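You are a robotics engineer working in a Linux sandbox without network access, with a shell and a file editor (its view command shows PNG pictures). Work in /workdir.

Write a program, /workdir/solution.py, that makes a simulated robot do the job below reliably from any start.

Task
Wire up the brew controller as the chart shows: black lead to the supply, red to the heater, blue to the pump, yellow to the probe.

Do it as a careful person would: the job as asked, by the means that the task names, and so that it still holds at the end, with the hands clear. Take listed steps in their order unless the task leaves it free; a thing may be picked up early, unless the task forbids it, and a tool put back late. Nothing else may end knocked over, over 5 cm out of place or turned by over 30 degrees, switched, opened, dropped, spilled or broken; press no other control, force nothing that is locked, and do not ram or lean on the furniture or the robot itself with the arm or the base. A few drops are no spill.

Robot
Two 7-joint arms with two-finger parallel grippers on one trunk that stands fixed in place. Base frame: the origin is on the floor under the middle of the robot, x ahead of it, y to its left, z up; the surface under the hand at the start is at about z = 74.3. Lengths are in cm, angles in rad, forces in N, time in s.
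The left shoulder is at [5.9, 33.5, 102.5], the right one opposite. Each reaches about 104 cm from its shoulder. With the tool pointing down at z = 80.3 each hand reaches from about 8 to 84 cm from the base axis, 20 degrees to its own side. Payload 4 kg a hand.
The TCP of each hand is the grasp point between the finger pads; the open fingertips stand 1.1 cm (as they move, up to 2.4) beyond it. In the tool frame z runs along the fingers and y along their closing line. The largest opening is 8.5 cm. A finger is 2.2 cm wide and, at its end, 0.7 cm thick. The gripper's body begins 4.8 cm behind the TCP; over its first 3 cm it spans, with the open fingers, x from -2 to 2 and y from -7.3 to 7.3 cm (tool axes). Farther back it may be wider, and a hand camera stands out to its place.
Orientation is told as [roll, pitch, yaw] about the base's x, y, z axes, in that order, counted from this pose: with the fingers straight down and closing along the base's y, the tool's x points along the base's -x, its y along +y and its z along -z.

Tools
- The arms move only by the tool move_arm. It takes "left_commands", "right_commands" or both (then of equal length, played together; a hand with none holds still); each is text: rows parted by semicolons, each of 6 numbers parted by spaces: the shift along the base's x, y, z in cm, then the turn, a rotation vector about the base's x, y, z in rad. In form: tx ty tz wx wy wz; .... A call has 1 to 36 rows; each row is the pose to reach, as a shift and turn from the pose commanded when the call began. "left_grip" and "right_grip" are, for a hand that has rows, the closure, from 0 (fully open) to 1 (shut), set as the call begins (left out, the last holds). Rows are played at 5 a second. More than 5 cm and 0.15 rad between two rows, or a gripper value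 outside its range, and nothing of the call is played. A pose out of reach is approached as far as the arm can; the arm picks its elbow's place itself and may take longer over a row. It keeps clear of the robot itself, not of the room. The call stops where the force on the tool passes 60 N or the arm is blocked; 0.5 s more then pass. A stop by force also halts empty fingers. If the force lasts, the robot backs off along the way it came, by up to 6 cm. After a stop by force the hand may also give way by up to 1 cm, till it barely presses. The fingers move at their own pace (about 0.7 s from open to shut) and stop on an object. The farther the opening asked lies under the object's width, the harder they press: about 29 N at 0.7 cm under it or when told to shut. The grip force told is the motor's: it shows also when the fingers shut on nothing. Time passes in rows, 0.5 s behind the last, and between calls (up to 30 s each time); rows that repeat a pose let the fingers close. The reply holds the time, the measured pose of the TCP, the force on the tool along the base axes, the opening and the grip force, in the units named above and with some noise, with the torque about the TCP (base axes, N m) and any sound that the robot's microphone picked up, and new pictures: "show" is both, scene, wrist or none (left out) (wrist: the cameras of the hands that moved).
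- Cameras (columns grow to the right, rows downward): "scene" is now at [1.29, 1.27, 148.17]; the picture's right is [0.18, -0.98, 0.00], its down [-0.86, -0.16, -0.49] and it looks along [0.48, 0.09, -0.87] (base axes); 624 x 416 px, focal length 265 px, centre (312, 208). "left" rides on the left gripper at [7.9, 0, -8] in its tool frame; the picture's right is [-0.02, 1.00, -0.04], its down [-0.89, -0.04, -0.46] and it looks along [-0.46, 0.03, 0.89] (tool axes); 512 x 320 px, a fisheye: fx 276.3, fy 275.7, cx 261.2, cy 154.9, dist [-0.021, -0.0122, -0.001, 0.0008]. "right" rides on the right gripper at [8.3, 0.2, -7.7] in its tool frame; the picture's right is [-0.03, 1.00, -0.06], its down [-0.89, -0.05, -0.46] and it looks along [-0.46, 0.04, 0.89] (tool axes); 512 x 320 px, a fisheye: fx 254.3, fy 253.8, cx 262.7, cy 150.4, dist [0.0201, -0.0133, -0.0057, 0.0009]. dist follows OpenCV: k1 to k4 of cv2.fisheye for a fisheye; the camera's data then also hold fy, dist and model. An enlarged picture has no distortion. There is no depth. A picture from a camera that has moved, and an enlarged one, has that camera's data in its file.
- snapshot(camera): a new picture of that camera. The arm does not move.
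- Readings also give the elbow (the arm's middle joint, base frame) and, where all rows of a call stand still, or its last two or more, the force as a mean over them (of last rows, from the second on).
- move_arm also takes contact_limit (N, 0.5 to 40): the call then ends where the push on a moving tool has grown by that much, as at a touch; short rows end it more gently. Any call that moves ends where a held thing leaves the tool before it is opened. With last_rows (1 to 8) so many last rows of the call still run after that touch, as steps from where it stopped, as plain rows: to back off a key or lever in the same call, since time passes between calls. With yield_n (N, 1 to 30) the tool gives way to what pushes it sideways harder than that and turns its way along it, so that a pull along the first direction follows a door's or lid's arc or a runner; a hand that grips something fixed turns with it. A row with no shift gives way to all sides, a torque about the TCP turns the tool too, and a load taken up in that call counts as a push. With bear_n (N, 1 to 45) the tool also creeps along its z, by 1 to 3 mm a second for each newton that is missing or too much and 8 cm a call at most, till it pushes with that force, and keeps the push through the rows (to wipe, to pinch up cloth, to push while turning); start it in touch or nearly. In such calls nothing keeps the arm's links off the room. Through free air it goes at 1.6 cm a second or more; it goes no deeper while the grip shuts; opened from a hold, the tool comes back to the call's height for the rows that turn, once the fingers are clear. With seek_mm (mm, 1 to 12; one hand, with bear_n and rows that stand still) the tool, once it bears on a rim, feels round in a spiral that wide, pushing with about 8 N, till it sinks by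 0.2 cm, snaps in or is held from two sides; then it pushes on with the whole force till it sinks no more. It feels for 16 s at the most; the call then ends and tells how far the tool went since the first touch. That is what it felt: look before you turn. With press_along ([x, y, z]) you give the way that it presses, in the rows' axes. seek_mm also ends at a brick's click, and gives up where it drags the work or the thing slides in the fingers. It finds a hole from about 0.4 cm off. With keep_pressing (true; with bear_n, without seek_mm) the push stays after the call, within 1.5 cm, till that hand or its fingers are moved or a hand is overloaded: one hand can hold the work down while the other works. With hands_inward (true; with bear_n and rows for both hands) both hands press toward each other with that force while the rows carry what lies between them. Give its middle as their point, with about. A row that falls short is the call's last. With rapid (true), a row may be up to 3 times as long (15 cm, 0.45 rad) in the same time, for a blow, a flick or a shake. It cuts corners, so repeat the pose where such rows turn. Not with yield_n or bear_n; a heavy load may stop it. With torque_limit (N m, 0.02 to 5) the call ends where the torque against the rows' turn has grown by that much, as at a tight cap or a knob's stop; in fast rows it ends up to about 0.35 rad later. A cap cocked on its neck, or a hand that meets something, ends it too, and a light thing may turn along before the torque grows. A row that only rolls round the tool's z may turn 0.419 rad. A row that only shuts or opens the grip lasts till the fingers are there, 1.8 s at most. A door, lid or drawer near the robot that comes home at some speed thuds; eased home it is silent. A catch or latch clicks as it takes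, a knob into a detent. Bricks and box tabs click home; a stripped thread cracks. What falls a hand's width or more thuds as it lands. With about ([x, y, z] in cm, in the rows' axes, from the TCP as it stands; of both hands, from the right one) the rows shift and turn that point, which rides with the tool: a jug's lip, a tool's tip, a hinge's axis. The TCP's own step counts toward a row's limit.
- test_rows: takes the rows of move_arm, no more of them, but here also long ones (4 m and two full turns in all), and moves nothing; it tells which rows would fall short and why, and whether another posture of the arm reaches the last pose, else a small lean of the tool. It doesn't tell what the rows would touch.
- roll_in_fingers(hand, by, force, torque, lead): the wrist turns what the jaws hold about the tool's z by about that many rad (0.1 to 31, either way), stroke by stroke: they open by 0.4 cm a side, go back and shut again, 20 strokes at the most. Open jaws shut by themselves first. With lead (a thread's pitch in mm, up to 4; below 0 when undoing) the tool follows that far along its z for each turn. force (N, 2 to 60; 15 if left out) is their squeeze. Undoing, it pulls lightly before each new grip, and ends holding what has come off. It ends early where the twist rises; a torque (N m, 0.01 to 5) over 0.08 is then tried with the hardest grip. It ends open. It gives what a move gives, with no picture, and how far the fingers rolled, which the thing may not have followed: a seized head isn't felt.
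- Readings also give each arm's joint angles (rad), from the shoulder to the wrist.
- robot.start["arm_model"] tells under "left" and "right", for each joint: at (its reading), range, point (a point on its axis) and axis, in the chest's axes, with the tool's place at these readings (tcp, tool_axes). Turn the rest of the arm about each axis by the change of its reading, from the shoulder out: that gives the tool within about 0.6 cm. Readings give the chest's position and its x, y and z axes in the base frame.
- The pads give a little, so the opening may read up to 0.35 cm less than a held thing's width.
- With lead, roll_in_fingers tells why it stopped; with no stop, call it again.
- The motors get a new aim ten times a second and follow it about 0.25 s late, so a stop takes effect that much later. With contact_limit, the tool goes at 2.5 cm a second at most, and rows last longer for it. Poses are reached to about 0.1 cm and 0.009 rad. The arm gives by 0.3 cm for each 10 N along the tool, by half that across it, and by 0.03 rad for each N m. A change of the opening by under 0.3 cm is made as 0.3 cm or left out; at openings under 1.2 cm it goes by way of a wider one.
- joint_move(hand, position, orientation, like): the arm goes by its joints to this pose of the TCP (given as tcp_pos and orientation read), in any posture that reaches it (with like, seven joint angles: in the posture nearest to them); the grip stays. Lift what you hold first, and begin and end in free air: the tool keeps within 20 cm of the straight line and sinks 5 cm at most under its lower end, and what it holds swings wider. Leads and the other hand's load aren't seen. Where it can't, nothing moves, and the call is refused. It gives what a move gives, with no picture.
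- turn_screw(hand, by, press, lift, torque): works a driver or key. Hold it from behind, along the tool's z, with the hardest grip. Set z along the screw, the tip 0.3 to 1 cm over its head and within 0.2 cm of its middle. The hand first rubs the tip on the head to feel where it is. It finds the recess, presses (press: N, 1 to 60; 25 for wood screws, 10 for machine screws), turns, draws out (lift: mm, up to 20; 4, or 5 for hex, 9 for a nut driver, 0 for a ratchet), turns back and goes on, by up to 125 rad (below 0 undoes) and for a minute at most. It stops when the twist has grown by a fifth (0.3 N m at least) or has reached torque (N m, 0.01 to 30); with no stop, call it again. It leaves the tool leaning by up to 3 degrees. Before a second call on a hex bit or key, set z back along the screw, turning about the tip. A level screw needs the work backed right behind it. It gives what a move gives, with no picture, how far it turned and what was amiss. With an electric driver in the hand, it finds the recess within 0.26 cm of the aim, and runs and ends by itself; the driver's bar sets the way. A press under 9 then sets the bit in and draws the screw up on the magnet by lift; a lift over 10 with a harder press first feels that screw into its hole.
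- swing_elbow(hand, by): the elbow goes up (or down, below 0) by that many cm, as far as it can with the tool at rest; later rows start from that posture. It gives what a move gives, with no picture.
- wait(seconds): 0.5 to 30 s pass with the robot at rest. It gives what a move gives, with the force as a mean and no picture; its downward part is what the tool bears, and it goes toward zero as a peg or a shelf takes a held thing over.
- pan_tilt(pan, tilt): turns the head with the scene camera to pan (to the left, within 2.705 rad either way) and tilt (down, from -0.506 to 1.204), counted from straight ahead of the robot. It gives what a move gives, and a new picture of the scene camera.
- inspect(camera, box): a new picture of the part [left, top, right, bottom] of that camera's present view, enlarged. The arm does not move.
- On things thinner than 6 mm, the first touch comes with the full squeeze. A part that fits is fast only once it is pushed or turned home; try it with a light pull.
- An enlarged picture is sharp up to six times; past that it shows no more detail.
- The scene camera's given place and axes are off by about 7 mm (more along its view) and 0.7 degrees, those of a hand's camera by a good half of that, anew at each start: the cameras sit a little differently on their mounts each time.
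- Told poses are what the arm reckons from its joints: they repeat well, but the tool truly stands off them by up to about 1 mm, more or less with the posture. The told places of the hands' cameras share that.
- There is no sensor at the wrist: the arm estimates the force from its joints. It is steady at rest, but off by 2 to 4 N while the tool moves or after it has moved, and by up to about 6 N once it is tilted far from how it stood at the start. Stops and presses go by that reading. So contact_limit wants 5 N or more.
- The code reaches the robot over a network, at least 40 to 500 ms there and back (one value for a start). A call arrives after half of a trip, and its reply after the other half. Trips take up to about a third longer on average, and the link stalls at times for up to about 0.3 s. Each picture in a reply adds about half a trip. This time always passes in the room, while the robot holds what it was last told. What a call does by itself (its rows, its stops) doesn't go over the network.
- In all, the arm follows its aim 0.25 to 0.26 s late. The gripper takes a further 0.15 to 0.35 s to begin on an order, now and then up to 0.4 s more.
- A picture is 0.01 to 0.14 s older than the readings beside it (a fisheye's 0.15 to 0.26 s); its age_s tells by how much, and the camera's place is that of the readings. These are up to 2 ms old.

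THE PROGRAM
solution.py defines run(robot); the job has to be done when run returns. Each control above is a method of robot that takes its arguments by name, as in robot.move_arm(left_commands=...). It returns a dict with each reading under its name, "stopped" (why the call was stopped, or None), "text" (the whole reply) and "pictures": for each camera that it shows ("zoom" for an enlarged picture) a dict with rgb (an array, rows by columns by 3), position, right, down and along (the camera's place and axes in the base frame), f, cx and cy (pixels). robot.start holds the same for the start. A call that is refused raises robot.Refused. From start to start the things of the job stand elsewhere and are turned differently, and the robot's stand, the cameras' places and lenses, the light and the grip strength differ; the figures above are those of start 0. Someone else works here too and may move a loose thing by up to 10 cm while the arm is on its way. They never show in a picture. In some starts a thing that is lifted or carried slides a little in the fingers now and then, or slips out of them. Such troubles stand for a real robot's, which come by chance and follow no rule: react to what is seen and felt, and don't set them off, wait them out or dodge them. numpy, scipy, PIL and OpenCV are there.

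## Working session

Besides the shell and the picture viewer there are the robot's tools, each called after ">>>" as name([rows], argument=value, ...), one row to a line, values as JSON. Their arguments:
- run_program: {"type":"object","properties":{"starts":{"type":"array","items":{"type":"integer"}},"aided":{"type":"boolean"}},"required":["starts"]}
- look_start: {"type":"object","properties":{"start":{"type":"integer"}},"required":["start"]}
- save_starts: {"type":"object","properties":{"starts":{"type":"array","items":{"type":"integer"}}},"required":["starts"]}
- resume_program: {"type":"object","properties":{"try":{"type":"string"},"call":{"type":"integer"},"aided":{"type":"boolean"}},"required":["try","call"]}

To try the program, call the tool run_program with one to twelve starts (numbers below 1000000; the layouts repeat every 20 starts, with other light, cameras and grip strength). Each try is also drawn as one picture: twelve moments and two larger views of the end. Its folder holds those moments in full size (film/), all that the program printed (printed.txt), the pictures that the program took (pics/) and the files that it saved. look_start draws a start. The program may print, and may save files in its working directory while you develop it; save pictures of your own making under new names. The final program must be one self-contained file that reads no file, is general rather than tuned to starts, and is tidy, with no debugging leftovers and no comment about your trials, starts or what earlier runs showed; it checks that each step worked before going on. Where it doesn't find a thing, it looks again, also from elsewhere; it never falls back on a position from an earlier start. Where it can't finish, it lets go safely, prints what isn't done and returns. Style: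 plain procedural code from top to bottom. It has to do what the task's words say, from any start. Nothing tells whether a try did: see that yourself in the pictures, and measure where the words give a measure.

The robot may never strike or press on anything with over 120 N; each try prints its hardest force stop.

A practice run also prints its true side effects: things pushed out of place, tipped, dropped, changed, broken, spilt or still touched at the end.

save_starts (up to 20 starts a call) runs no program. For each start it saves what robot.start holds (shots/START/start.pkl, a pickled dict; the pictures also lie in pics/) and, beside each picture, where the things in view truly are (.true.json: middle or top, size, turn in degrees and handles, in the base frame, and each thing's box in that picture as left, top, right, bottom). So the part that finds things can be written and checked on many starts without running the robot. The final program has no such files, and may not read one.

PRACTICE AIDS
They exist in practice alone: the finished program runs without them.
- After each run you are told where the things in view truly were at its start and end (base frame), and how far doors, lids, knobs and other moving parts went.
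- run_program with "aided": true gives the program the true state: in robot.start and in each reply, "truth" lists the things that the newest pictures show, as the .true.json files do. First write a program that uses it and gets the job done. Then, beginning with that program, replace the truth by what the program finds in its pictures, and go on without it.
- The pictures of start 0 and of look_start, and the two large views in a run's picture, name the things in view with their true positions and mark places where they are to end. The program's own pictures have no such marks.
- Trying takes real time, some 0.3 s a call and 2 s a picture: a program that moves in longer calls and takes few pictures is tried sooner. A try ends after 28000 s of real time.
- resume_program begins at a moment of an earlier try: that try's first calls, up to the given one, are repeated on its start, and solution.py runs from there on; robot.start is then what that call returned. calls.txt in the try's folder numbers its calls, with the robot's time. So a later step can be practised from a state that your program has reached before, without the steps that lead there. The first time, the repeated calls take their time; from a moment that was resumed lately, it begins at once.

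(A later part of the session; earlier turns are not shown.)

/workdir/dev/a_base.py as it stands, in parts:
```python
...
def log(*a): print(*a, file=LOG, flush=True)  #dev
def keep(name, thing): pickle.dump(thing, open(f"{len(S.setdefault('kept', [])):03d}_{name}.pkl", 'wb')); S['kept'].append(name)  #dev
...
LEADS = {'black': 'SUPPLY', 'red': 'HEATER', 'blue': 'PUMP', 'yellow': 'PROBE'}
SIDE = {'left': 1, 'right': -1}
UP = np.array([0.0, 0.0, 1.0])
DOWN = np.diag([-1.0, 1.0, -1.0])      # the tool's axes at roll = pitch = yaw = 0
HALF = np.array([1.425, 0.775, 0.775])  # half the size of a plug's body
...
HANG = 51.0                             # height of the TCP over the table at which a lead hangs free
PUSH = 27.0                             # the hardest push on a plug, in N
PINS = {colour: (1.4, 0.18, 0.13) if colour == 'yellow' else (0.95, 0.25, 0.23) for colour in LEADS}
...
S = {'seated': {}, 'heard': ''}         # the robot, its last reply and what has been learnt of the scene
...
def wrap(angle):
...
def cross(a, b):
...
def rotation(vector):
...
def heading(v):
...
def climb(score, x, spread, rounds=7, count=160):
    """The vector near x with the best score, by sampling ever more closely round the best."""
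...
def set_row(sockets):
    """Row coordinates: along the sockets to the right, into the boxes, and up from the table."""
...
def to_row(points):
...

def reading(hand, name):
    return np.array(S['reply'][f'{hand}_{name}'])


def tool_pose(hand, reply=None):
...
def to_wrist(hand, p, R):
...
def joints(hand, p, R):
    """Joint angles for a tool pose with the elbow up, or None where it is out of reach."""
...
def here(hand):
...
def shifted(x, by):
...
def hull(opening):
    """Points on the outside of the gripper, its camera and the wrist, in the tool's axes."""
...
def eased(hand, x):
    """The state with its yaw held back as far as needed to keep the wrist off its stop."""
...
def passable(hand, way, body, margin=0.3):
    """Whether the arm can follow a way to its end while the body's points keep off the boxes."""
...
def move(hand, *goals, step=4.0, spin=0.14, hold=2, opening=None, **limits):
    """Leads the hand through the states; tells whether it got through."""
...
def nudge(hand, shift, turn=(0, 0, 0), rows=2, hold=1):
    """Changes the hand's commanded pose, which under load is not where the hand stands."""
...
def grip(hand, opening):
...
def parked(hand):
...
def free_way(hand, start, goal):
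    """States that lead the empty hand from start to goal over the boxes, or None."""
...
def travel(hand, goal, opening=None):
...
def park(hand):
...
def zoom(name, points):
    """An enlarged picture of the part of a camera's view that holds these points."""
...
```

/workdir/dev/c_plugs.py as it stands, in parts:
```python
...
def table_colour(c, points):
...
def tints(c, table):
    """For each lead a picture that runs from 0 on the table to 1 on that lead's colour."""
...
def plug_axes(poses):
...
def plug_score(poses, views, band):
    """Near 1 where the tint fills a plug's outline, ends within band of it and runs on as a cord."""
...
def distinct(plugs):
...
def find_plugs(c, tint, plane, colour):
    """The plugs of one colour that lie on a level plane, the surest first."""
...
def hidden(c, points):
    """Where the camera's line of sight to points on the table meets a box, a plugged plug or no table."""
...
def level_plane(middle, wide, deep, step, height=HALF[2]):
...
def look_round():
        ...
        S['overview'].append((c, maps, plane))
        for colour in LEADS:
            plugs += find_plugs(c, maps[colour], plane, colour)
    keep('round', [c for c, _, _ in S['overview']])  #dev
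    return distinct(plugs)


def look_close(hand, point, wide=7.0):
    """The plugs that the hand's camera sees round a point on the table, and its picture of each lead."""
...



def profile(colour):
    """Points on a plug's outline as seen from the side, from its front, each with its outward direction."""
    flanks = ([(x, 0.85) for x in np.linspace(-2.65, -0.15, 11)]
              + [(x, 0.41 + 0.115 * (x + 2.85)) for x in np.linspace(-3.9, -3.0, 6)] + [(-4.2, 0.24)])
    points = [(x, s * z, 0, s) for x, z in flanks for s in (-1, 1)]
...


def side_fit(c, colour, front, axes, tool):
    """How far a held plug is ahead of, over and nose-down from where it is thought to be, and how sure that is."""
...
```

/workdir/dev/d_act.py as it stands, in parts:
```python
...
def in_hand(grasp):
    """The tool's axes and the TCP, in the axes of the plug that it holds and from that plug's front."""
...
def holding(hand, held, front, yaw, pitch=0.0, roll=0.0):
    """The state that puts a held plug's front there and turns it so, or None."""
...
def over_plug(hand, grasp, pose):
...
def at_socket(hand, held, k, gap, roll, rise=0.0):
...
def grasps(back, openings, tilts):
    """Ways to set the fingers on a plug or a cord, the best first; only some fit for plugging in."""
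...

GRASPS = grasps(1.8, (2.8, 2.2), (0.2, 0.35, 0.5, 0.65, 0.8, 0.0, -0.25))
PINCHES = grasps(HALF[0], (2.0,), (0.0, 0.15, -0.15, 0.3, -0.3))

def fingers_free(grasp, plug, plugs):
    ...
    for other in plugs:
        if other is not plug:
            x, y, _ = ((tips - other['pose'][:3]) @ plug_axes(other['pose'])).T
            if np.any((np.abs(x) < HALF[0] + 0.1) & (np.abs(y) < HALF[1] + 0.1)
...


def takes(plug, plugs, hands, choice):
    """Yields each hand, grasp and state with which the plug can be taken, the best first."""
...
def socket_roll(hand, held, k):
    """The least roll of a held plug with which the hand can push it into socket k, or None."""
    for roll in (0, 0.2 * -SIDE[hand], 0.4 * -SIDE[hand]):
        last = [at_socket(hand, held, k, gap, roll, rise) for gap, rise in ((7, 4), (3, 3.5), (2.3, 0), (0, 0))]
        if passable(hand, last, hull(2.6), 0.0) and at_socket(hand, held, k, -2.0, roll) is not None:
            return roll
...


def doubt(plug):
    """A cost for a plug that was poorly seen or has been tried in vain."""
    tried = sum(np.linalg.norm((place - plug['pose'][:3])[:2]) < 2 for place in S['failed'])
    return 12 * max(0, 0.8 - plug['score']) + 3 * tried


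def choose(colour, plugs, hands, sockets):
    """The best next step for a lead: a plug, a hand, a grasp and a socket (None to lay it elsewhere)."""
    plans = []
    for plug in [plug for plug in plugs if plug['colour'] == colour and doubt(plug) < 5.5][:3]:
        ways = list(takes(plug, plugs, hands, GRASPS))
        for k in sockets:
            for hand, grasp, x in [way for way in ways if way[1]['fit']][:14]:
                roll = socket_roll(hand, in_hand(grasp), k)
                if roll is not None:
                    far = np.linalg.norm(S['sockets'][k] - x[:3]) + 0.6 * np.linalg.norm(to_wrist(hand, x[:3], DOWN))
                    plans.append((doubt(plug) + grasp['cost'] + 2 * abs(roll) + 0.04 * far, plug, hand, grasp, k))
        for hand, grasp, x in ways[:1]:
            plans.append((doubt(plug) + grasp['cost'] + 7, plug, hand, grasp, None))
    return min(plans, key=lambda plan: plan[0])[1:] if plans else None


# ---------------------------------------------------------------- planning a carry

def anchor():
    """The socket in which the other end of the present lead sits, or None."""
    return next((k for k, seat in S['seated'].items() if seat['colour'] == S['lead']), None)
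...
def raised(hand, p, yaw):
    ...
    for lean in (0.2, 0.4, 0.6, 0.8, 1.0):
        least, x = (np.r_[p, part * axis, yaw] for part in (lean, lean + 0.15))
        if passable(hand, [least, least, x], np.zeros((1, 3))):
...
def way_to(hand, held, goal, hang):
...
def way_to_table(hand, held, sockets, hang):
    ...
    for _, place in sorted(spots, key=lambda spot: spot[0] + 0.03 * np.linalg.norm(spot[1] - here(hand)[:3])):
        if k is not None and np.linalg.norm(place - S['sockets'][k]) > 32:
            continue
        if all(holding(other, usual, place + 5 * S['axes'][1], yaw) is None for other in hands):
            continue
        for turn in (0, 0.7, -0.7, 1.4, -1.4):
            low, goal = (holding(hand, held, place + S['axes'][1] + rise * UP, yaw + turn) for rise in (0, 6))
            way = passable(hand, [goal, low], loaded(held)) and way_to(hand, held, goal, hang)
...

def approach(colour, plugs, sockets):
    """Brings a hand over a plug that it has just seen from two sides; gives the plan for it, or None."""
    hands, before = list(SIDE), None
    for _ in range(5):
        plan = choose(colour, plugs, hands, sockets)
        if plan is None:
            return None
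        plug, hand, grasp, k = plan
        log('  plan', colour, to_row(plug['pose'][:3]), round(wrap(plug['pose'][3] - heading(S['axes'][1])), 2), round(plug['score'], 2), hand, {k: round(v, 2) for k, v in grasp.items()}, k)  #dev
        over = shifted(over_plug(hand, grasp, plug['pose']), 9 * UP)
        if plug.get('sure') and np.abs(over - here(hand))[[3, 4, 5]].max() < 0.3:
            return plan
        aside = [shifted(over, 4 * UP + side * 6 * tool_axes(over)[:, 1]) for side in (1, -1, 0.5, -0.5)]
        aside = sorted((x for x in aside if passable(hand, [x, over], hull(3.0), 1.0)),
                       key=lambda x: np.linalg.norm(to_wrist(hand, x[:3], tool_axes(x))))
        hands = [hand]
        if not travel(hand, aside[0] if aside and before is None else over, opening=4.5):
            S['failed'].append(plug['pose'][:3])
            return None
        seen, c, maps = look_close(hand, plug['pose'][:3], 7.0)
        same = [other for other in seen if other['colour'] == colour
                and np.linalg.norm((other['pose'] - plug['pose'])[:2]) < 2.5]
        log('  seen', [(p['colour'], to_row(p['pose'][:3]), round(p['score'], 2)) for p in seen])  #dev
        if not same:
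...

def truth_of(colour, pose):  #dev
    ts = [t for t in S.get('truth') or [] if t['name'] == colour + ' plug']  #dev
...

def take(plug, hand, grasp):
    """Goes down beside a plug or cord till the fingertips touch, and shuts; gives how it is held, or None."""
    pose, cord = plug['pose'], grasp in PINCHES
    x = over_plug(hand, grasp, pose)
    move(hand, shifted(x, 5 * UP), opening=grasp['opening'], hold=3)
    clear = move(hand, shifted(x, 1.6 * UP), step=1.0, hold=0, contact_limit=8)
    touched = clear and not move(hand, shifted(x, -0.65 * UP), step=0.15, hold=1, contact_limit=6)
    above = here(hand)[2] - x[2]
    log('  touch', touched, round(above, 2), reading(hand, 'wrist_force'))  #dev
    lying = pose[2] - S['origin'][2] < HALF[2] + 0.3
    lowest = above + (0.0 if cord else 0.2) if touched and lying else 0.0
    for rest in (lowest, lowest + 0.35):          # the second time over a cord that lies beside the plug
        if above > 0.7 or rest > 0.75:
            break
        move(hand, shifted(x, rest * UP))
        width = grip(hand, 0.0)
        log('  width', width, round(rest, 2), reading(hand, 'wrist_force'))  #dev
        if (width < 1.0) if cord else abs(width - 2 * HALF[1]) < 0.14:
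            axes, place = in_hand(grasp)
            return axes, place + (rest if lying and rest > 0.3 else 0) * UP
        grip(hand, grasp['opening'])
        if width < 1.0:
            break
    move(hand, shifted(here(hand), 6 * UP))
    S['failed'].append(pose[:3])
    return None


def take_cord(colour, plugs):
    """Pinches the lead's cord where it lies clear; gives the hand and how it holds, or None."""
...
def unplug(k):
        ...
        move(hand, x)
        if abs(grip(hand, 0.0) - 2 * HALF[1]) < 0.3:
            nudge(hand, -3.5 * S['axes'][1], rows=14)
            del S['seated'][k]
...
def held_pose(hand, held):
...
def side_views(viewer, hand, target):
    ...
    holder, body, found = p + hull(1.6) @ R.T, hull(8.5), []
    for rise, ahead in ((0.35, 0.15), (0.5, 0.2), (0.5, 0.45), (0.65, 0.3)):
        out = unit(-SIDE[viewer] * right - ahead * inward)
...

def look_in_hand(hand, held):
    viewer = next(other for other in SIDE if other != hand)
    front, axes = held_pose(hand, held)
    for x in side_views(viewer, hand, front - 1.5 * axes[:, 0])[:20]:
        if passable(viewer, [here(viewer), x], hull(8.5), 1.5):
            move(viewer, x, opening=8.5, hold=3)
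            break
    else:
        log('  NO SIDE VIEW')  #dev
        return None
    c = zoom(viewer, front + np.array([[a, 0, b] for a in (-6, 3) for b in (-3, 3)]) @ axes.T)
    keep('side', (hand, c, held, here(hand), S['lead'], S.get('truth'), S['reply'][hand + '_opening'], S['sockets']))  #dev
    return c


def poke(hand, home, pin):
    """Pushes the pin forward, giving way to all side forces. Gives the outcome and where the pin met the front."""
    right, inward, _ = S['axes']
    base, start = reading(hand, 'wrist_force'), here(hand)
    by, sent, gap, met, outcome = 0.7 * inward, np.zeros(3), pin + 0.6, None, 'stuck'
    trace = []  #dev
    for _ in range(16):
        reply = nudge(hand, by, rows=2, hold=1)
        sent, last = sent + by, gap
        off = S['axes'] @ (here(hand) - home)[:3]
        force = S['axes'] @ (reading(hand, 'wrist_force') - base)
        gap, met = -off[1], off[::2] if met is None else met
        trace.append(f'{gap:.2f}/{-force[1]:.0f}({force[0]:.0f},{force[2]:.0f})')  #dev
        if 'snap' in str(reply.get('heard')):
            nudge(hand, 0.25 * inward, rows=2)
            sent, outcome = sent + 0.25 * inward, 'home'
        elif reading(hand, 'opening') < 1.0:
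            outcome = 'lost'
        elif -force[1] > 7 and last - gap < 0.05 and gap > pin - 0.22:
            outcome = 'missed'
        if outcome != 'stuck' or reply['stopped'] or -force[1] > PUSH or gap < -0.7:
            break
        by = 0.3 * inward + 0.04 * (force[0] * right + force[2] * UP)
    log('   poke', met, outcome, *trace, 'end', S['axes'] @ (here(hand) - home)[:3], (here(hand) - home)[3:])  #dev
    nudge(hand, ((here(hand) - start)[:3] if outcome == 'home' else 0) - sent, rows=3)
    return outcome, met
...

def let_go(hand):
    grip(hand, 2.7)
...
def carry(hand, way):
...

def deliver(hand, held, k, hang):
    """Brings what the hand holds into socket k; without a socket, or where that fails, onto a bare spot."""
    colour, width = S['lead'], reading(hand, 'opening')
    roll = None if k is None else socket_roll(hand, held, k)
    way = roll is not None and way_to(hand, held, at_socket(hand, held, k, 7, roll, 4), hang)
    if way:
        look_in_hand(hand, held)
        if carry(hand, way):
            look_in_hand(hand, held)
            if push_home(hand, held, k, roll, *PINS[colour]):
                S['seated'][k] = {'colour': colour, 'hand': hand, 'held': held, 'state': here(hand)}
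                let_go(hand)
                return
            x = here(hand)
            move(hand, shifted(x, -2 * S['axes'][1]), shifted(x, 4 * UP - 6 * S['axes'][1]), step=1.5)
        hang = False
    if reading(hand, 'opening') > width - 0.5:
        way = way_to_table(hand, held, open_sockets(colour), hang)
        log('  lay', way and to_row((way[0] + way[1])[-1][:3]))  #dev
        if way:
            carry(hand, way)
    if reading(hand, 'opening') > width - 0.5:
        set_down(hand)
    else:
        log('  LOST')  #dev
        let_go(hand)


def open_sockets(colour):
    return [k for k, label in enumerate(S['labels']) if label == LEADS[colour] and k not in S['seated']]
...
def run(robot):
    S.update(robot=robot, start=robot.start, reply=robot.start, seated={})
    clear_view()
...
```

```bash
cd /workdir && python3 - <<'E'
p='/workdir/dev/d_act.py'; s=open(p).read()
a=s.index('def doubt('); b=s.index('# ---------------------------------------------------------------- planning a carry')
s=s[:a]+'''def doubt(plug):
    """A cost for a plug that was poorly seen or has been tried in vain."""
    tried = sum(np.linalg.norm((place - plug['pose'][:3])[:2]) < 1.5 for place in S['failed'])
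    return 12 * max(0, 0.8 - plug['score']) + 3 * tried


def choose(colour, plugs, hands, sockets):
    """The best next step for a lead: a plug, a hand, a grasp and a socket (None to lay it elsewhere)."""
    plans = []
    for plug in sorted((plug for plug in plugs if plug['colour'] == colour and doubt(plug) < 5.9), key=doubt)[:3]:
        ways = list(takes(plug, plugs, hands, GRASPS))
        for k in sockets:
            for hand, grasp, x in [way for way in ways if way[1]['fit']][:14]:
                roll = socket_roll(hand, in_hand(grasp), k)
                if roll is not None:
                    far = np.linalg.norm(S['sockets'][k] - x[:3]) + 0.6 * np.linalg.norm(to_wrist(hand, x[:3], DOWN))
                    plans.append((doubt(plug) + grasp['cost'] + 2 * abs(roll) + 0.04 * far, x, plug, hand, grasp, k))
        for hand, grasp, x in ways[:3]:
            plans.append((doubt(plug) + grasp['cost'] + 7, x, plug, hand, grasp, None))
    for _, x, plug, hand, grasp, k in sorted(plans, key=lambda plan: plan[0]):
        if free_way(hand, parked(hand), shifted(x, 9 * UP)):
            return plug, hand, grasp, k
    return None


'''+s[b:]
s=s.replace('''        if other is not plug:
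            x, y, _ =''','''        if other is not plug and other['score'] > 0.66:
            x, y, _ =''')
s=s.replace("GRASPS = grasps(1.8, (2.8, 2.2), (0.2, 0.35, 0.5, 0.65, 0.8, 0.0, -0.25))","GRASPS = grasps(1.8, (2.8, 2.2), (0.3, 0.2, 0.42, 0.54, 0.67, 0.8, 0.0, -0.25))")
s=s.replace("PINCHES = grasps(HALF[0], (2.0,), (0.0, 0.15, -0.15, 0.3, -0.3))","PINCHES = [grasp for grasp in grasps(HALF[0], (2.0,), (0.0, 0.15, -0.15, 0.3, -0.3)) if not grasp['roll']]")
s=s.replace("for gap, rise in ((7, 4), (3, 3.5), (2.3, 0), (0, 0))]","for gap, rise in (SHOWN, (3, 3.5), (2.3, 0), (0, 0))]")
s=s.replace("if passable(hand, last, hull(2.6), 0.0) and","if passable(hand, last, hull(2.6), -0.15) and")
s=s.replace('''        least, x = (np.r_[p, part * axis, yaw] for part in (lean, lean + 0.15))''','''        least, x = (eased(hand, np.r_[p, part * axis, yaw]) for part in (lean, lean + 0.15))''')
s=s.replace('''        if k is not None and np.linalg.norm(place - S['sockets'][k]) > 32:
            continue
''','''        if k is not None and not 20 < np.linalg.norm(place - S['sockets'][k]) < 35:
            continue
''')
s=s.replace('''        for turn in (0, 0.7, -0.7, 1.4, -1.4):
''','''        away = 1 if k is None else np.sign((S['sockets'][k] - place) @ S['axes'][0])
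        for turn in (0, 0.7, -0.7, 1.4, -1.4) if k is None else away * np.array([1.4, 0.7, 0, -0.7]):
''')
a=s.index('def approach('); b=s.index('def truth_of(')
s=s[:a]+'''def approach(colour, plugs, sockets):
    """Brings a hand over a plug that its camera has just seen; gives the plan for that plug, or None."""
    hands = list(SIDE)
    for look in range(5):
        plan = choose(colour, plugs, hands, sockets) or choose(colour, plugs, list(SIDE), sockets)
        if plan is None:
            break
        plug, hand, grasp, k = plan
        log('  plan', colour, to_row(plug['pose'][:3]), round(wrap(plug['pose'][3] - heading(S['axes'][1])), 2), round(plug['score'], 2), hand, {k: round(v, 2) for k, v in grasp.items()}, k)  #dev
        over, place = shifted(over_plug(hand, grasp, plug['pose']), 9 * UP), plug['pose'][:3]
        if look and np.all(np.abs(over - here(hand)) < [2.5, 2.5, 2.5, 0.3, 0.3, 0.25]):
            log('  close', truth_of(colour, plug['pose']))  #dev
            return plan
        park(other_hand(hand))
        if not travel(hand, over, opening=4.5):
            break
        hands, plugs = [hand], look_close(hand, place, 7.0)
        log('  seen', [(p['colour'], to_row(p['pose'][:3]), round(p['score'], 2)) for p in plugs])  #dev
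    S['failed'].append(place)
    return None


'''+s[b:]
a=s.index('def take('); b=s.index('def take_cord(')
s=s[:a]+'''def take(plug, hand, grasp):
    """Goes down beside a plug or cord till the fingertips touch, and shuts; gives how it is held, or None."""
    cord, x = grasp in PINCHES, over_plug(hand, grasp, plug['pose'])
    least, most = (0.1, 1.0) if cord else (1.35, 1.85)
    move(hand, shifted(x, 5 * UP), opening=grasp['opening'], hold=3)
    if move(hand, shifted(x, 1.2 * UP), step=1.0, hold=0, contact_limit=8):
        move(hand, shifted(x, -1.1 * UP), step=0.15, hold=1, contact_limit=6)
    above = here(hand)[2] - x[2]
    log('  touch', round(above, 2), reading(hand, 'wrist_force'))  #dev
    for rest in (above,) if cord else (above + 0.15, above + 0.55):   # the higher one clears a cord beside the plug
        if rest > 0.8:
            break
        move(hand, shifted(x, rest * UP))
        width = grip(hand, 0.0)
        log('  width', width, round(rest, 2), reading(hand, 'wrist_force'))  #dev
        if least < width < most:
            axes, place = in_hand(grasp)
            return axes, place + max(rest, 0) * UP
        grip(hand, grasp['opening'])
        if width < least:
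            break
    move(hand, shifted(here(hand), 6 * UP))
    S['failed'].append(plug['pose'][:3])
    return None


'''+s[b:]
s=s.replace("if abs(grip(hand, 0.0) - 2 * HALF[1]) < 0.3:","if abs(grip(hand, 0.0) - 2 * HALF[1]) < 0.35:")
s=s.replace("nudge(hand, -3.5 * S['axes'][1], rows=14)","nudge(hand, -3.5 * S['axes'][1], rows=14, hold=2)")
s=s.replace("for rise, ahead in ((0.35, 0.15), (0.5, 0.2), (0.5, 0.45), (0.65, 0.3)):","for rise, ahead in ((0.45, -0.1), (0.45, 0), (0.6, 0), (0.6, 0.15), (0.7, 0.3)):")
a=s.index('def look_in_hand('); b=s.index('def let_go(')
s=s[:a]+'''def look_in_hand(hand, held):
    """How the plug really sits in the hand, as the other hand's camera sees it from the side."""
    viewer, (front, axes) = other_hand(hand), held_pose(hand, held)
    views = (x for x in side_views(viewer, hand, front - 1.5 * axes[:, 0])[:30]
             if passable(viewer, [here(viewer), x], hull(8.5), 1.5))
    x = next(views, None)
    if x is None or not move(viewer, x, opening=8.5, hold=3):
        log('  NO SIDE VIEW')  #dev
        return held
    c = zoom(viewer, front + np.array([[a, 0, b] for a in (-6.5, 3.5) for b in (-3.2, 3.2)]) @ axes.T)
    keep('side', (hand, c, held, here(hand), S['lead'], S.get('truth'), S['reply'][hand + '_opening'], S['sockets']))  #dev
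    (ahead, over, pitch), score = side_fit(c, S['lead'], front, axes, tool_pose(hand))
    log('  side', round(ahead, 2), round(over, 2), round(pitch, 2), round(score, 2))  #dev
    if score < 0.6:
        return held
    turn = rotation([0, pitch, 0])
    return turn.T @ held[0], turn.T @ (held[1] - [ahead - 1.8, 0, over]) - [1.8, 0, 0]


def offset(hand, held, k):
    """Where the held plug's front stands against socket k (right, inward, up), and its yaw and pitch."""
    front, axes = held_pose(hand, held)
    along = S['axes'] @ axes[:, 0]
    return np.r_[S['axes'] @ (front - S['sockets'][k]), -np.arctan2(along[0], along[1]), -np.arcsin(along[2])]


def steer(hand, held, by, rows=2):
    """Changes the held plug's commanded offset; tells whether it snapped home meanwhile."""
    turn = by[3] * UP - by[4] * S['axes'][0]
    shift = by[:3] @ S['axes'] + cross(turn, tool_pose(hand)[0] - held_pose(hand, held)[0])
    return 'snap' in str(nudge(hand, shift, turn, rows).get('heard'))


def poke(hand, held, k):
    """Pushes the pin straight ahead, giving way to side forces, and rocks it where it binds.

    Gives the outcome and where the pin met the front.
    """
    pin, base, start = PINS[S['lead']][0], reading(hand, 'wrist_force'), offset(hand, held, k)
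    rocks = [(0, -0.06), (0.06, 0), (0, 0.06), (-0.06, 0), (0, -0.12), (0.1, 0), (0, 0.12), (-0.1, 0), (0, 0)]
    by, sent, rock = np.array([0, 0.6, 0, 0, 0]), np.zeros(5), (0, 0)
    now, met, outcome = start, None, 'stuck'
    trace = []  #dev
    for _ in range(30):
        snapped = steer(hand, held, by)
        sent, last, now = sent + by, now, offset(hand, held, k)
        side, push, lift = S['axes'] @ (reading(hand, 'wrist_force') - base) * [1, -1, 1]
        met = now[[0, 2]] if met is None else met
        trace.append(f'{-now[1]:.2f}/{push:.0f}({side:.0f},{lift:.0f};{now[3]:.2f},{now[4]:.2f})')  #dev
        if snapped:
            steer(hand, held, np.array([0, 0.25, 0, 0, 0]))
            sent[1], outcome = sent[1] + 0.25, 'home'
        elif reading(hand, 'opening') < 1.2 or now[1] > 0.5:
            outcome = 'slipped'
        elif 7 < push < 16 and now[1] - last[1] < 0.03 and -now[1] > pin - 0.2:
            outcome = 'missed'
        if outcome != 'stuck' or S['reply']['stopped'] or not rocks:
            break
        if push > PUSH - 3 or sent[1] > 3.6:
            rock = rocks.pop(0)
        ahead = np.clip(0.08 * (PUSH - push), -0.3, 0.3 * (sent[1] < 3.8))
        by = np.r_[0.04 * side, ahead, 0.04 * lift, np.clip(0.8 * (start[3:] + rock - now[3:]), -0.15, 0.15)]
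    log('   poke', met, outcome, *trace, 'end', offset(hand, held, k), sent)  #dev
    slack = sent - (offset(hand, held, k) - start)
    steer(hand, held, -slack, rows=4)
    if outcome != 'home':
        steer(hand, held, slack - sent, rows=3)
    return outcome, met


def push_home(hand, held, k, roll):
    """Pushes the pin into socket k, each time where the hole is likeliest; tells whether it went home."""
    (pin, _, catch), yaw = PINS[S['lead']], heading(S['axes'][1])
    if not move(hand, at_socket(hand, held, k, 3.2, roll, 3.5), at_socket(hand, held, k, 2.6, roll), step=1.5,
                hold=0, contact_limit=10):
        return False
    places = np.stack(np.meshgrid(np.arange(-0.6, 0.61, 0.03), np.arange(-0.75, 0.76, 0.03)), -1)
    belief = (1 + (places[..., 0] / 0.2) ** 2 + (places[..., 1] / 0.25) ** 2) ** -2.0
    for _ in range(int(1.3 / catch)):
        aim = places.reshape(-1, 2)[cv2.GaussianBlur(belief, (0, 0), 0.6 * catch / 0.03).argmax()]
        x = holding(hand, held, S['sockets'][k] + [aim[0], -pin - 0.5, aim[1]] @ S['axes'], yaw, -0.03, roll)
        if x is None:
            break
        for _ in range(3):
            move(hand, x, step=0.7, hold=1)
            if np.linalg.norm((here(hand) - x)[:3]) < 0.3 * catch:
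                break
        outcome, met = poke(hand, held, k)
        if outcome != 'missed':
            return outcome == 'home'
        belief *= 1 - 0.9 * np.exp(-(np.linalg.norm(places - met, axis=2) / catch) ** 4)
    return False


def plug_in(hand, held, k):
    """Measures the plug in the hand and pushes it home; tells whether that worked, and how it is held."""
    for _ in range(3):
        shown, held = here(hand), look_in_hand(hand, held)
        roll = socket_roll(hand, held, k)
        if roll is None:
            log('  BAD HOLD')  #dev
            break
        if push_home(hand, held, k, roll):
            S['seated'][k] = {'colour': S['lead'], 'hand': hand, 'held': held, 'state': here(hand)}
            return True, held
        move(hand, shifted(here(hand), -1.5 * S['axes'][1]), shown, step=1.5)
        if reading(hand, 'opening') < 1.2:
            break
    return False, held


'''+s[b:]
a=s.index('def deliver('); b=s.index('def open_sockets(')
s=s[:a]+'''def deliver(hand, held, k, hang):
    """Brings what the hand holds into socket k; without a socket, or where that fails, onto a bare spot."""
    width = reading(hand, 'opening')
    roll = None if k is None else socket_roll(hand, held, k)
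    way = roll is not None and way_to(hand, held, at_socket(hand, held, k, SHOWN[0], roll, SHOWN[1]), hang)
    if way:
        if carry(hand, way):
            home, held = plug_in(hand, held, k)
            if home:
                let_go(hand)
                return
            park(other_hand(hand))
        hang = False
    if reading(hand, 'opening') > 0.4 * width:
        way = way_to_table(hand, held, open_sockets(S['lead']), hang)
        log('  lay', way and to_row((way[0] + way[1])[-1][:3]))  #dev
        if way:
            carry(hand, way)
    if reading(hand, 'opening') > 0.1:
        set_down(hand)
    else:
        log('  LOST')  #dev
        let_go(hand)


'''+s[b:]
s=s.replace("S.update(robot=robot, start=robot.start, reply=robot.start, seated={})","S.update(robot=robot, start=robot.start, reply=robot.start, seated={}, heard='')")
open(p,'w').write(s)

p='/workdir/dev/a_base.py'; s=open(p).read()
s=s.replace('''PUSH = 27.0 ''','''SHOWN = (8.0, 8.0)                      # how far before and over its socket a plug is shown to the other hand
PUSH = 26.0 ''')
s=s.replace('''def reading(hand''','''def other_hand(hand):
    return 'left' if hand == 'right' else 'right'


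def reading(hand''')
open(p,'w').write(s)

p='/workdir/dev/c_plugs.py'; s=open(p).read()
a=s.index('def look_close('); b=s.index('def profile(')
s=s[:a]+'''def look_close(hand, point, wide):
    """The loose plugs that the hand's camera sees round a point on the table."""
    plane = level_plane(point, wide, wide, 0.15)
    c = zoom(hand, plane[[0, -1]][:, [0, -1]])
    maps = tints(c, table_colour(c, np.where(hidden(c, plane)[..., None], c['position'] + 9 * UP, plane)))
    keep('close', (hand, c, point, here(hand), S.get('truth')))  #dev
    plugs = [plug for colour in LEADS if open_sockets(colour) for plug in find_plugs(c, maps[colour], plane, colour)]
    for plug in plugs:
        views = [(c, maps[plug['colour']])]
        plug['pose'] = climb(lambda poses: plug_score(poses, views, 0.1), plug['pose'], [0.1, 0.1, 0, 0.06, 0, 0])
    return distinct([plug for plug in plugs if plug['score'] > 0.62])


'''+s[b:]
s=s.replace('''        for colour in LEADS:
            plugs += find_plugs(c, maps[colour], plane, colour)
''','''        plugs += [plug for colour in LEADS if open_sockets(colour) for plug in find_plugs(c, maps[colour], plane, colour)]
''')
s=s.replace('''    flanks = ([(x, 0.85) for x in np.linspace(-2.65, -0.15, 11)]
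              + [(x, 0.41 + 0.115 * (x + 2.85))''','''    flanks = ([(x, 0.9) for x in np.linspace(-2.65, -0.15, 11)]
              + [(x, 0.42 + 0.115 * (x + 2.85))''')
open(p,'w').write(s)
E
cat dev/t17.py; sed -i "s/int(x.split('\/')\[1\].split('(')\[0\])/int(x.split('\/')[1].split('(')[0])/" lg; ./build
```

```text
import time
S['start']=pickle.load(open('/workdir/shots/0/start.pkl','rb')); tp=tool_pose
for L in (0,1,5,8,10,11,12,16,17):
    D=pickle.load(open(f'data/{L}.pkl','rb')); S.update(seated={}); set_row(D['sock']); out=f'{L:2d}'; t0=time.time()
    for hand,viewer in (('left','right'),('right','left')):
        out+=' '+hand[0]+':'
        for k in range(8):
            held=in_hand(GRASPS[0]); r=socket_roll(hand,held,k)
            if r is None: out+='  -  '; continue
            x=at_socket(hand,held,k,7,r,float(sys.argv[1])); tool_pose=lambda h,reply=None: tp(h,reply) if reply else (x[:3],tool_axes(x))
            f,a=held_pose(hand,held); v=[y for y in side_views(viewer,hand,f-1.5*a[:,0])[:20] if passable(viewer,[parked(viewer),y],hull(8.5),1.5)]
            if not v: out+=' NONE'; continue
            c=S['start']['pictures'][viewer]; p0,R0=tp(viewer,S['start']); d=S['axes']@(v[0][:3]+tool_axes(v[0])@R0.T@(c['position']-p0)-f+1.5*a[:,0])
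            out+=f' {d[2]:2.0f},{-d[1]:1.0f}'
    print(out,round(time.time()-t0))
1307 solution.py
```

```bash
cd /workdir && sed -i 's/at_socket(hand,held,k,7,r,float(sys.argv\[1\]))/at_socket(hand,held,k,SHOWN[0],r,SHOWN[1])/; s/\[:20\]/[:30]/; s/{-d\[1\]:1.0f}/{-d[1]:2.0f}/' dev/t17.py && ./rt dev/t17.py
```

```text
 0 l:  -   10,-2 10,-2 10,-2 10,-2 10,-2 10,-2 10,-2 r: 10,-2 10,-2 10,-2 10,-2 10,-2 10,-2 10,-2 10,-2 6
 1 l: 10,-2 10,-2 10,-2 10,-2 10,-2 10,-2 10,-2 10,-2 r: 10,-2 10,-2 10,-2 10,-2 10,-2  -    -   10,-2 5
 5 l: 10,-2 10,-2 10,-2 10,-2 10,-2 10,-2 10,-2 10,-2 r: 10,-2 10,-2 10,-2 10,-2 10,-2 10,-2 10,-2 10,-2 6
 8 l: 10,-2 10,-2 10,-2 10,-2 10,-2 10,-2 10,-2 10,-2 r: 10,-2 10,-2 10,-2 10,-2 10,-2 10,-2 10,-2 10,-2 5
10 l:  -   10,-2 10,-2 10,-2 10,-2 10,-2 10,-2 10,-2 r: 10,-2 10,-2 10,-2 10,-2 10,-2 10,-2 10,-2 10,-2 5
11 l:  -    -    -   10,-2 10,-2 10,-2 10,-2 10,-2 r: 10,-2 10,-2 10,-2 10,-2 10,-2 10,-2 10,-2 10,-2 4
12 l: 10,-2 10,-2 10,-2 10,-2 10,-2 10,-2 10,-2 10,-2 r:  -    -    -   10,-2 10,-2 10,-2 10,-2 10,-2 5
16 l: 10,-2 10,-2 10,-2 10,-2 10,-2 10,-2 10,-2 10,-2 r:  -   10,-2 10,-2 10,-2 10,-2 10,-2 10,-2 10,-2 5
17 l:  -    -    -   10,-2 10,-2 10,-2 10,-2 10,-2 r: 10,-2 10,-2 10,-2 10,-2 10,-2 10,-2 10,-2 10,-2 4
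```

```bash
cd /workdir && cat > dev/t21.py <<'E'
S['start']=pickle.load(open('/workdir/shots/0/start.pkl','rb'))
print([j['range'] for j in S['start']['arm_model']['left']['joints']] if 'joints' in S['start']['arm_model']['left'] else S['start']['arm_model']['left'])
for L,hand,k in ((0,'left',0),(1,'right',5),(11,'left',0),(11,'left',1),(17,'left',1),(12,'right',2)):
    D=pickle.load(open(f'data/{L}.pkl','rb')); set_row(D['sock']); inward=S['axes'][1]
    for g in (GRASPS[0],GRASPS[1]):
      held=in_hand(g)
      for gap,rise in (SHOWN,(2.3,0)):
        R=plug_axes(np.array([0,0,0,heading(inward),0,0])); f=S['sockets'][k]-gap*inward+rise*UP
        print(L,hand,k,g['tilt'],gap,joints(hand,f+R@held[1],R@held[0]),np.linalg.norm(to_wrist(hand,f+R@held[1],R@held[0])).round(1))
E
./rt dev/t21.py | cut -c1-400
```

```text
{'at': [-0.18762, 0.22811, -0.70895, 1.45648, 0.14783, 1.51146, 2.6248], 'range': [[-3.05433, 3.05433], [-2.19911, 2.19911], [-3.05433, 3.05433], [0.03491, 2.53073], [-3.05433, 3.05433], [-2.04204, 2.04204], [-3.05433, 3.05433]], 'point': [[6.0, 33.0, -12.84], [5.9, 33.53, 0.0], [10.45, 35.04, 20.49], [14.82, 35.38, 41.08], [32.6, 24.54, 39.94], [41.78, 19.3, 39.31], [41.77, 19.28, 22.56]], 'axis'
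0 left 0 0.3 8.0 [ 0.31  0.28  0.    2.17  0.35  0.46 -0.84] 35.7
0 left 0 0.3 2.3 [ 0.23  0.55  0.    2.1   0.54  0.26 -0.97] 37.7
0 left 0 0.2 8.0 [ 0.26  0.32  0.    2.07  0.17  0.58 -0.63] 38.5
0 left 0 0.2 2.3 [ 0.19  0.57  0.    2.    0.22  0.39 -0.62] 40.7
1 right 5 0.3 8.0 [ 0.33  0.3   0.    2.13  0.32  0.48 -0.79] 36.9
1 right 5 0.3 2.3 [ 0.26  0.56  0.    2.06  0.47  0.28 -0.88] 38.9
1 right 5 0.2 8.0 [ 0.29  0.33  0.    2.03  0.16  0.6  -0.6 ] 39.7
1 right 5 0.2 2.3 [ 0.22  0.58  0.    1.96  0.19  0.43 -0.58] 42.0
11 left 0 0.3 8.0 [-0.03  0.16  0.    2.37  0.2   0.32 -0.4 ] 29.3
11 left 0 0.3 2.3 [-0.07  0.48  0.    2.31  0.76  0.08 -0.93] 31.2
11 left 0 0.2 8.0 [-0.05  0.2   0.    2.28  0.08  0.47 -0.27] 32.3
11 left 0 0.2 2.3 [-0.09  0.5   0.    2.21  0.13  0.24 -0.29] 34.4
11 left 1 0.3 8.0 [ 0.23  0.2   0.    2.31  0.37  0.39 -0.81] 31.3
11 left 1 0.3 2.3 [ 0.15  0.5   0.    2.25  0.79  0.16 -1.17] 33.1
11 left 1 0.2 8.0 [ 0.18  0.24  0.    2.21  0.17  0.51 -0.57] 34.2
11 left 1 0.2 2.3 [ 0.11  0.52  0.    2.15  0.25  0.29 -0.59] 36.2
17 left 1 0.3 8.0 [ 0.36  0.23  0.    2.26  0.32  0.4  -0.71] 32.9
17 left 1 0.3 2.3 [ 0.29  0.51  0.    2.19  0.6   0.19 -0.94] 34.9
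17 left 1 0.2 8.0 [ 0.32  0.27  0.    2.16  0.15  0.53 -0.51] 35.8
17 left 1 0.2 2.3 [ 0.26  0.53  0.    2.09  0.2   0.33 -0.51] 38.0
12 right 2 0.3 8.0 None 74.5
12 right 2 0.3 2.3 None 77.3
12 right 2 0.2 8.0 None 76.9
12 right 2 0.2 2.3 None 79.8
```

```bash
cd /workdir && cat > dev/x6.py <<'E'

def run(robot):
    S.update(robot=robot, start=robot.start, reply=robot.start)
    D=pickle.load(open('/workdir/data/11.pkl','rb')); set_row(D['sock']); inward=S['axes'][1]
    clear_view()
    for hand,k,facing in (('left',0,1),('left',1,1),('left',3,1),('left',5,1),('left',3,-1),('right',7,1)):
        park(other_hand(hand))
        g=dict(GRASPS[0],tilt=0.15,facing=facing); held=in_hand(g)
        x0=at_socket(hand,held,k,8,0,8)
        if x0 is None: log('none',hand,k); continue
        travel(hand,x0,opening=1.6)
        for tilt in (0.3,0.55,0.9):
            x=at_socket(hand,held,k,4,0,0); x[3:5]*=tilt/0.15
            t=S['reply']['time_s']; move(hand,x,step=1.5)
            log('Q',hand,k,facing,tilt,reading(hand,'joint angles'),joints(hand,x[:3],tool_axes(x))[4:],(here(hand)-x),round(S['reply']['time_s']-t,1))
        move(hand,x0); log('Q back',reading(hand,'joint angles'),(here(hand)-x0))
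E
cat $(cat dev/LIB) dev/x6.py > solution.py
```

```text
(no output)
```

>>> run_program(starts=[11], aided=true)

```text
start 11: the program crashed; ended at 29 s after 4 calls; force stops 0; side effects: none; picture: runs/024_start11/film.png
truly, at the start (base frame, cm): black lead middle [70.9, -14.8, 74.2]; black plug middle [59.4, -8.2, 74.7], turned -111.0 degrees; black plug middle [59.1, -10.1, 74.7], turned -114.0 degrees; red lead middle [35.5, 47.6, 74.2]; red plug middle [32.7, 60.9, 74.7], turned 6.0 degrees; red plug middle [44.3, 57.4, 74.7], turned -81.0 degrees; blue lead middle [61.6, 52.8, 74.2]; blue plug middle [50.0, 49.3, 74.7], turned -45.0 degrees; blue plug middle [50.1, 44.8, 74.7], turned -64.0 degrees; yellow lead middle [69.0, -33.3, 74.2]; yellow plug middle [73.5, -21.7, 74.7], turned -39.0 degrees; yellow plug middle [79.4, -23.4, 74.7], turned -58.0 degrees
truly, at the end (base frame, cm): black lead middle [70.9, -14.8, 74.2]; black plug middle [59.4, -8.2, 74.7], turned -111.0 degrees; black plug middle [59.1, -10.1, 74.7], turned -114.0 degrees; red lead middle [35.5, 47.6, 74.2]; red plug middle [32.7, 60.9, 74.7], turned 6.0 degrees; red plug middle [44.3, 57.4, 74.7], turned -81.0 degrees; blue lead middle [61.6, 52.8, 74.2]; blue plug middle [50.0, 49.3, 74.7], turned -45.0 degrees; blue plug middle [50.1, 44.8, 74.7], turned -64.0 degrees; yellow lead middle [69.0, -33.3, 74.2]; yellow plug middle [73.5, -21.7, 74.7], turned -39.0 degrees; yellow plug middle [79.4, -23.4, 74.7], turned -58.0 degrees; wiring chart middle [82.8, 24.7, 97.7], turned -76.0 degrees
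Traceback (most recent call last):
  File "solution.py", line 1320, in run
    x=at_socket(hand,held,k,4,0,0); x[3:5]*=tilt/0.15
                                    ~^^^^^
TypeError: 'NoneType' object is not subscriptable
```

```bash
cd /workdir && grep -E '^Q|!!|none|NO' runs/024_start11/log.txt | sed -E 's/ +/ /g'
```

```text
(no output)
```

```bash
cd /workdir && sed -i 's/x=at_socket(hand,held,k,4,0,0); /x=shifted(x0,4*inward-8*UP); /' dev/x6.py && cat $(cat dev/LIB) dev/x6.py > solution.py
```

```text
(no output)
```

>>> run_program(starts=[11], aided=true)

```text
start 11: the program crashed; ended at 33 s after 6 calls; force stops 0; side effects: none; picture: runs/025_start11/film.png
truly, at the start (base frame, cm): black lead middle [70.9, -14.8, 74.2]; black plug middle [59.4, -8.2, 74.7], turned -111.0 degrees; black plug middle [59.1, -10.1, 74.7], turned -114.0 degrees; red lead middle [35.5, 47.6, 74.2]; red plug middle [32.7, 60.9, 74.7], turned 6.0 degrees; red plug middle [44.3, 57.4, 74.7], turned -81.0 degrees; blue lead middle [61.6, 52.8, 74.2]; blue plug middle [50.0, 49.3, 74.7], turned -45.0 degrees; blue plug middle [50.1, 44.8, 74.7], turned -64.0 degrees; yellow lead middle [69.0, -33.3, 74.2]; yellow plug middle [73.5, -21.7, 74.7], turned -39.0 degrees; yellow plug middle [79.4, -23.4, 74.7], turned -58.0 degrees
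truly, at the end (base frame, cm): black lead middle [70.9, -14.8, 74.2]; black plug middle [59.4, -8.2, 74.7], turned -111.0 degrees; black plug middle [59.1, -10.1, 74.7], turned -114.0 degrees; red lead middle [35.5, 47.6, 74.2]; red plug middle [32.7, 60.9, 74.7], turned 6.0 degrees; red plug middle [44.3, 57.4, 74.7], turned -81.0 degrees; blue lead middle [61.6, 52.8, 74.2]; blue plug middle [50.0, 49.3, 74.7], turned -45.0 degrees; blue plug middle [50.1, 44.8, 74.7], turned -64.0 degrees; yellow lead middle [69.0, -33.3, 74.2]; yellow plug middle [73.5, -21.7, 74.7], turned -39.0 degrees; yellow plug middle [79.4, -23.4, 74.7], turned -58.0 degrees; wiring chart middle [82.8, 24.7, 97.7], turned -76.0 degrees
Traceback (most recent call last):
  File "solution.py", line 1322, in run
    log('Q',hand,k,facing,tilt,reading(hand,'joint angles'),joints(hand,x[:3],tool_axes(x))[4:],(here(hand)-x),round(S['reply']['time_s']-t,1))
                                                            ~~~~~~~~~~~~~~~~~~~~~~~~~~~~~~~^^^^
TypeError: 'NoneType' object is not subscriptable
```

```bash
cd /workdir && grep -E '^Q|!!|none|NO' runs/025_start11/log.txt | sed -E 's/ +/ /g'
```

```text
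Q left 0 1 0.3 [ 0. 0.46 0.09 2.35 0.4 0.04 -0.58] [ 1.14 0.06 -1.32] [ 0.05 0.05 0.01 0. 0. -0. ] 2.3
```

```bash
cd /workdir && sed -i 's/joints(hand,x\[:3\],tool_axes(x))\[4:\]/joints(hand,x[:3],tool_axes(x)),np.linalg.norm(to_wrist(hand,x[:3],tool_axes(x))).round(1)/' dev/x6.py && cat $(cat dev/LIB) dev/x6.py > solution.py
```

```text
(no output)
```

>>> run_program(starts=[11], aided=true)

```text
start 11: the program ran to its end; ended at 108 s after 37 calls; force stops 0; side effects: none; picture: runs/026_start11/film.png
truly, at the start (base frame, cm): black lead middle [70.9, -14.8, 74.2]; black plug middle [59.4, -8.2, 74.7], turned -111.0 degrees; black plug middle [59.1, -10.1, 74.7], turned -114.0 degrees; red lead middle [35.5, 47.6, 74.2]; red plug middle [32.7, 60.9, 74.7], turned 6.0 degrees; red plug middle [44.3, 57.4, 74.7], turned -81.0 degrees; blue lead middle [61.6, 52.8, 74.2]; blue plug middle [50.0, 49.3, 74.7], turned -45.0 degrees; blue plug middle [50.1, 44.8, 74.7], turned -64.0 degrees; yellow lead middle [69.0, -33.3, 74.2]; yellow plug middle [73.5, -21.7, 74.7], turned -39.0 degrees; yellow plug middle [79.4, -23.4, 74.7], turned -58.0 degrees
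truly, at the end (base frame, cm): black lead middle [70.9, -14.8, 74.2]; black plug middle [59.4, -8.2, 74.7], turned -111.0 degrees; black plug middle [59.1, -10.1, 74.7], turned -114.0 degrees; red lead middle [35.5, 47.6, 74.2]; red plug middle [32.7, 60.9, 74.7], turned 6.0 degrees; red plug middle [44.3, 57.4, 74.7], turned -81.0 degrees; blue lead middle [61.6, 52.8, 74.2]; blue plug middle [50.0, 49.3, 74.7], turned -45.0 degrees; blue plug middle [50.1, 44.8, 74.7], turned -64.0 degrees; yellow lead middle [69.0, -33.3, 74.2]; yellow plug middle [73.5, -21.7, 74.7], turned -39.0 degrees; yellow plug middle [79.4, -23.4, 74.7], turned -58.0 degrees; wiring chart middle [82.8, 24.7, 97.7], turned -76.0 degrees
```

```bash
cd /workdir && grep -E '^Q|!!|none|NO' runs/026_start11/log.txt | sed -E 's/ +/ /g'
```

```text
Q left 0 1 0.3 [ 0.02 0.47 0.1 2.35 0.47 0.04 -0.65] [-0.06 0.47 0. 2.35 1.14 0.06 -1.32] 29.9 [ 0.04 0.01 -0.01 0.01 0. 0. ] 2.3
Q left 0 1 0.55 [ 0.28 0.52 0.41 2.53 0.32 -0.35 -0.54] None 22.4 [ 0.07 -0. 0.01 -0.02 0.07 -0. ] 1.2
Q left 0 1 0.9 [ 0.18 0.51 0.28 2.53 0.11 -0.36 -0.33] None 14.5 [ 0.04 0.05 0.04 -0.11 0.41 -0. ] 1.2
Q back [-0.06 0.23 0.01 2.23 0.06 0.54 -0.23] [ 0.04 -0.06 -0.04 0. 0. -0. ]
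Q left 1 1 0.3 [ 0.3 0.49 0.18 2.29 0.24 0.1 -0.64] [ 0.17 0.49 0. 2.29 0.94 0.15 -1.33] 31.9 [-0.03 -0.02 0.03 -0. 0. 0. ] 2.3
Q left 1 1 0.55 [ 0.7 0.6 0.58 2.52 0.12 -0.39 -0.66] None 25.1 [ 0.06 0.03 -0.05 -0. -0. 0. ] 1.6
Q left 1 1 0.9 [ 0.67 0.6 0.52 2.53 0.01 -0.43 -0.56] None 18.4 [ 0. -0.01 -0.02 -0.08 0.32 0. ] 1.0
Q back [ 0.35 0.26 0.23 2.18 -0.01 0.57 -0.36] [ 0.07 0.05 0.03 -0. -0. -0.01]
Q left 3 1 0.3 [ 0.69 0.58 0.31 2.09 0.1 0.27 -0.79] [ 0.46 0.56 0. 2.09 0.65 0.32 -1.32] 38.2 [-0.02 0.05 -0.01 0.01 0. 0. ] 2.2
Q left 3 1 0.55 [ 1.09 0.68 0.68 2.28 0.09 -0.08 -0.94] [ 0.61 0.6 0. 2.26 1.8 0.42 -2.6 ] 32.7 [ 0.05 0.02 0.07 -0. 0. 0. ] 1.6
Q left 3 1 0.9 [ 1.46 1.04 0.91 2.44 -0.22 -0.46 -1.05] None 27.9 [-0.05 -0.01 -0.01 -0. -0. -0.01] 2.5
Q back [ 0.77 0.39 0.41 1.99 -0.1 0.67 -0.57] [ 0.08 -0.04 -0. 0. -0. 0. ]
Q left 5 1 0.3 [ 0.91 0.69 0.42 1.84 -0.09 0.46 -0.77] [ 0.64 0.67 0. 1.84 0.5 0.5 -1.31] 45.5 [ 0.01 0.05 -0.01 0. 0.01 -0.01] 2.3
Q left 5 1 0.55 [ 1.25 0.78 0.7 2.01 -0.04 0.18 -0.98] [ 0.77 0.68 0. 1.99 1.26 0.49 -2.17] 41.0 [ 0.02 0. 0.01 -0. -0. 0. ] 1.5
Q left 5 1 0.9 [ 1.62 1.11 1.01 2.14 -0.19 -0.06 -1.18] [ 0.96 0.83 0. 2.12 1.78 0.85 -2.9 ] 37.2 [-0.03 0. 0.01 0. 0. 0. ] 1.7
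Q back [ 0.96 0.54 0.48 1.75 -0.18 0.8 -0.67] [ 0.02 -0.03 0.02 0. -0. -0. ]
Q left 3 -1 0.3 [ 0.42 0.57 -0.06 2.08 0.73 0.35 1.75] [0.46 0.56 0. 2.09 0.65 0.32 1.83] 38.2 [-0.01 0.03 -0.04 0.01 0. 0. ] 2.3
Q left 3 -1 0.55 [ 1.2 0.74 0.84 2.29 0.94 -0.14 1.32] [0.61 0.6 0. 2.26 1.8 0.42 0.55] 32.7 [-0.02 0.02 -0.01 0. -0. -0. ] 2.0
Q left 3 -1 0.9 [ 1.6 1.25 1.19 2.44 0.43 -0.49 1.37] None 27.9 [ 0.05 -0.01 -0.04 -0. -0. -0. ] 1.7
Q back [ 0.26 0.4 -0.25 1.97 0.31 0.7 2.18] [ 0.01 -0.03 0.05 0. 0. 0. ]
Q right 7 1 0.3 [ 0.42 0.72 -0.25 1.74 0.61 0.47 -0.85] [ 0.58 0.7 0. 1.75 0.24 0.42 -0.54] 47.8 [-0.04 0.02 -0.06 -0. -0. -0. ] 2.3
Q right 7 1 0.55 [ 0.92 0.7 0.4 2.01 0.77 -0.06 -1.2 ] [ 0.64 0.68 0. 2. 1.8 0.21 -2.14] 40.9 [ 0.07 -0.02 0.08 0.01 -0. 0. ] 1.8
Q right 7 1 0.9 [ 1.41 1.09 1. 2.27 0.3 -0.7 -1. ] [ 0.73 0.81 0. 2.24 2.62 0.83 -3.09] 33.4 [-0.07 -0.04 -0.07 -0.01 -0. 0.19] 2.3
Q back [ 0.29 0.61 -0.45 1.63 0.42 0.85 -0.66] [-0. 0.09 0.08 0. 0. -0. ]
```

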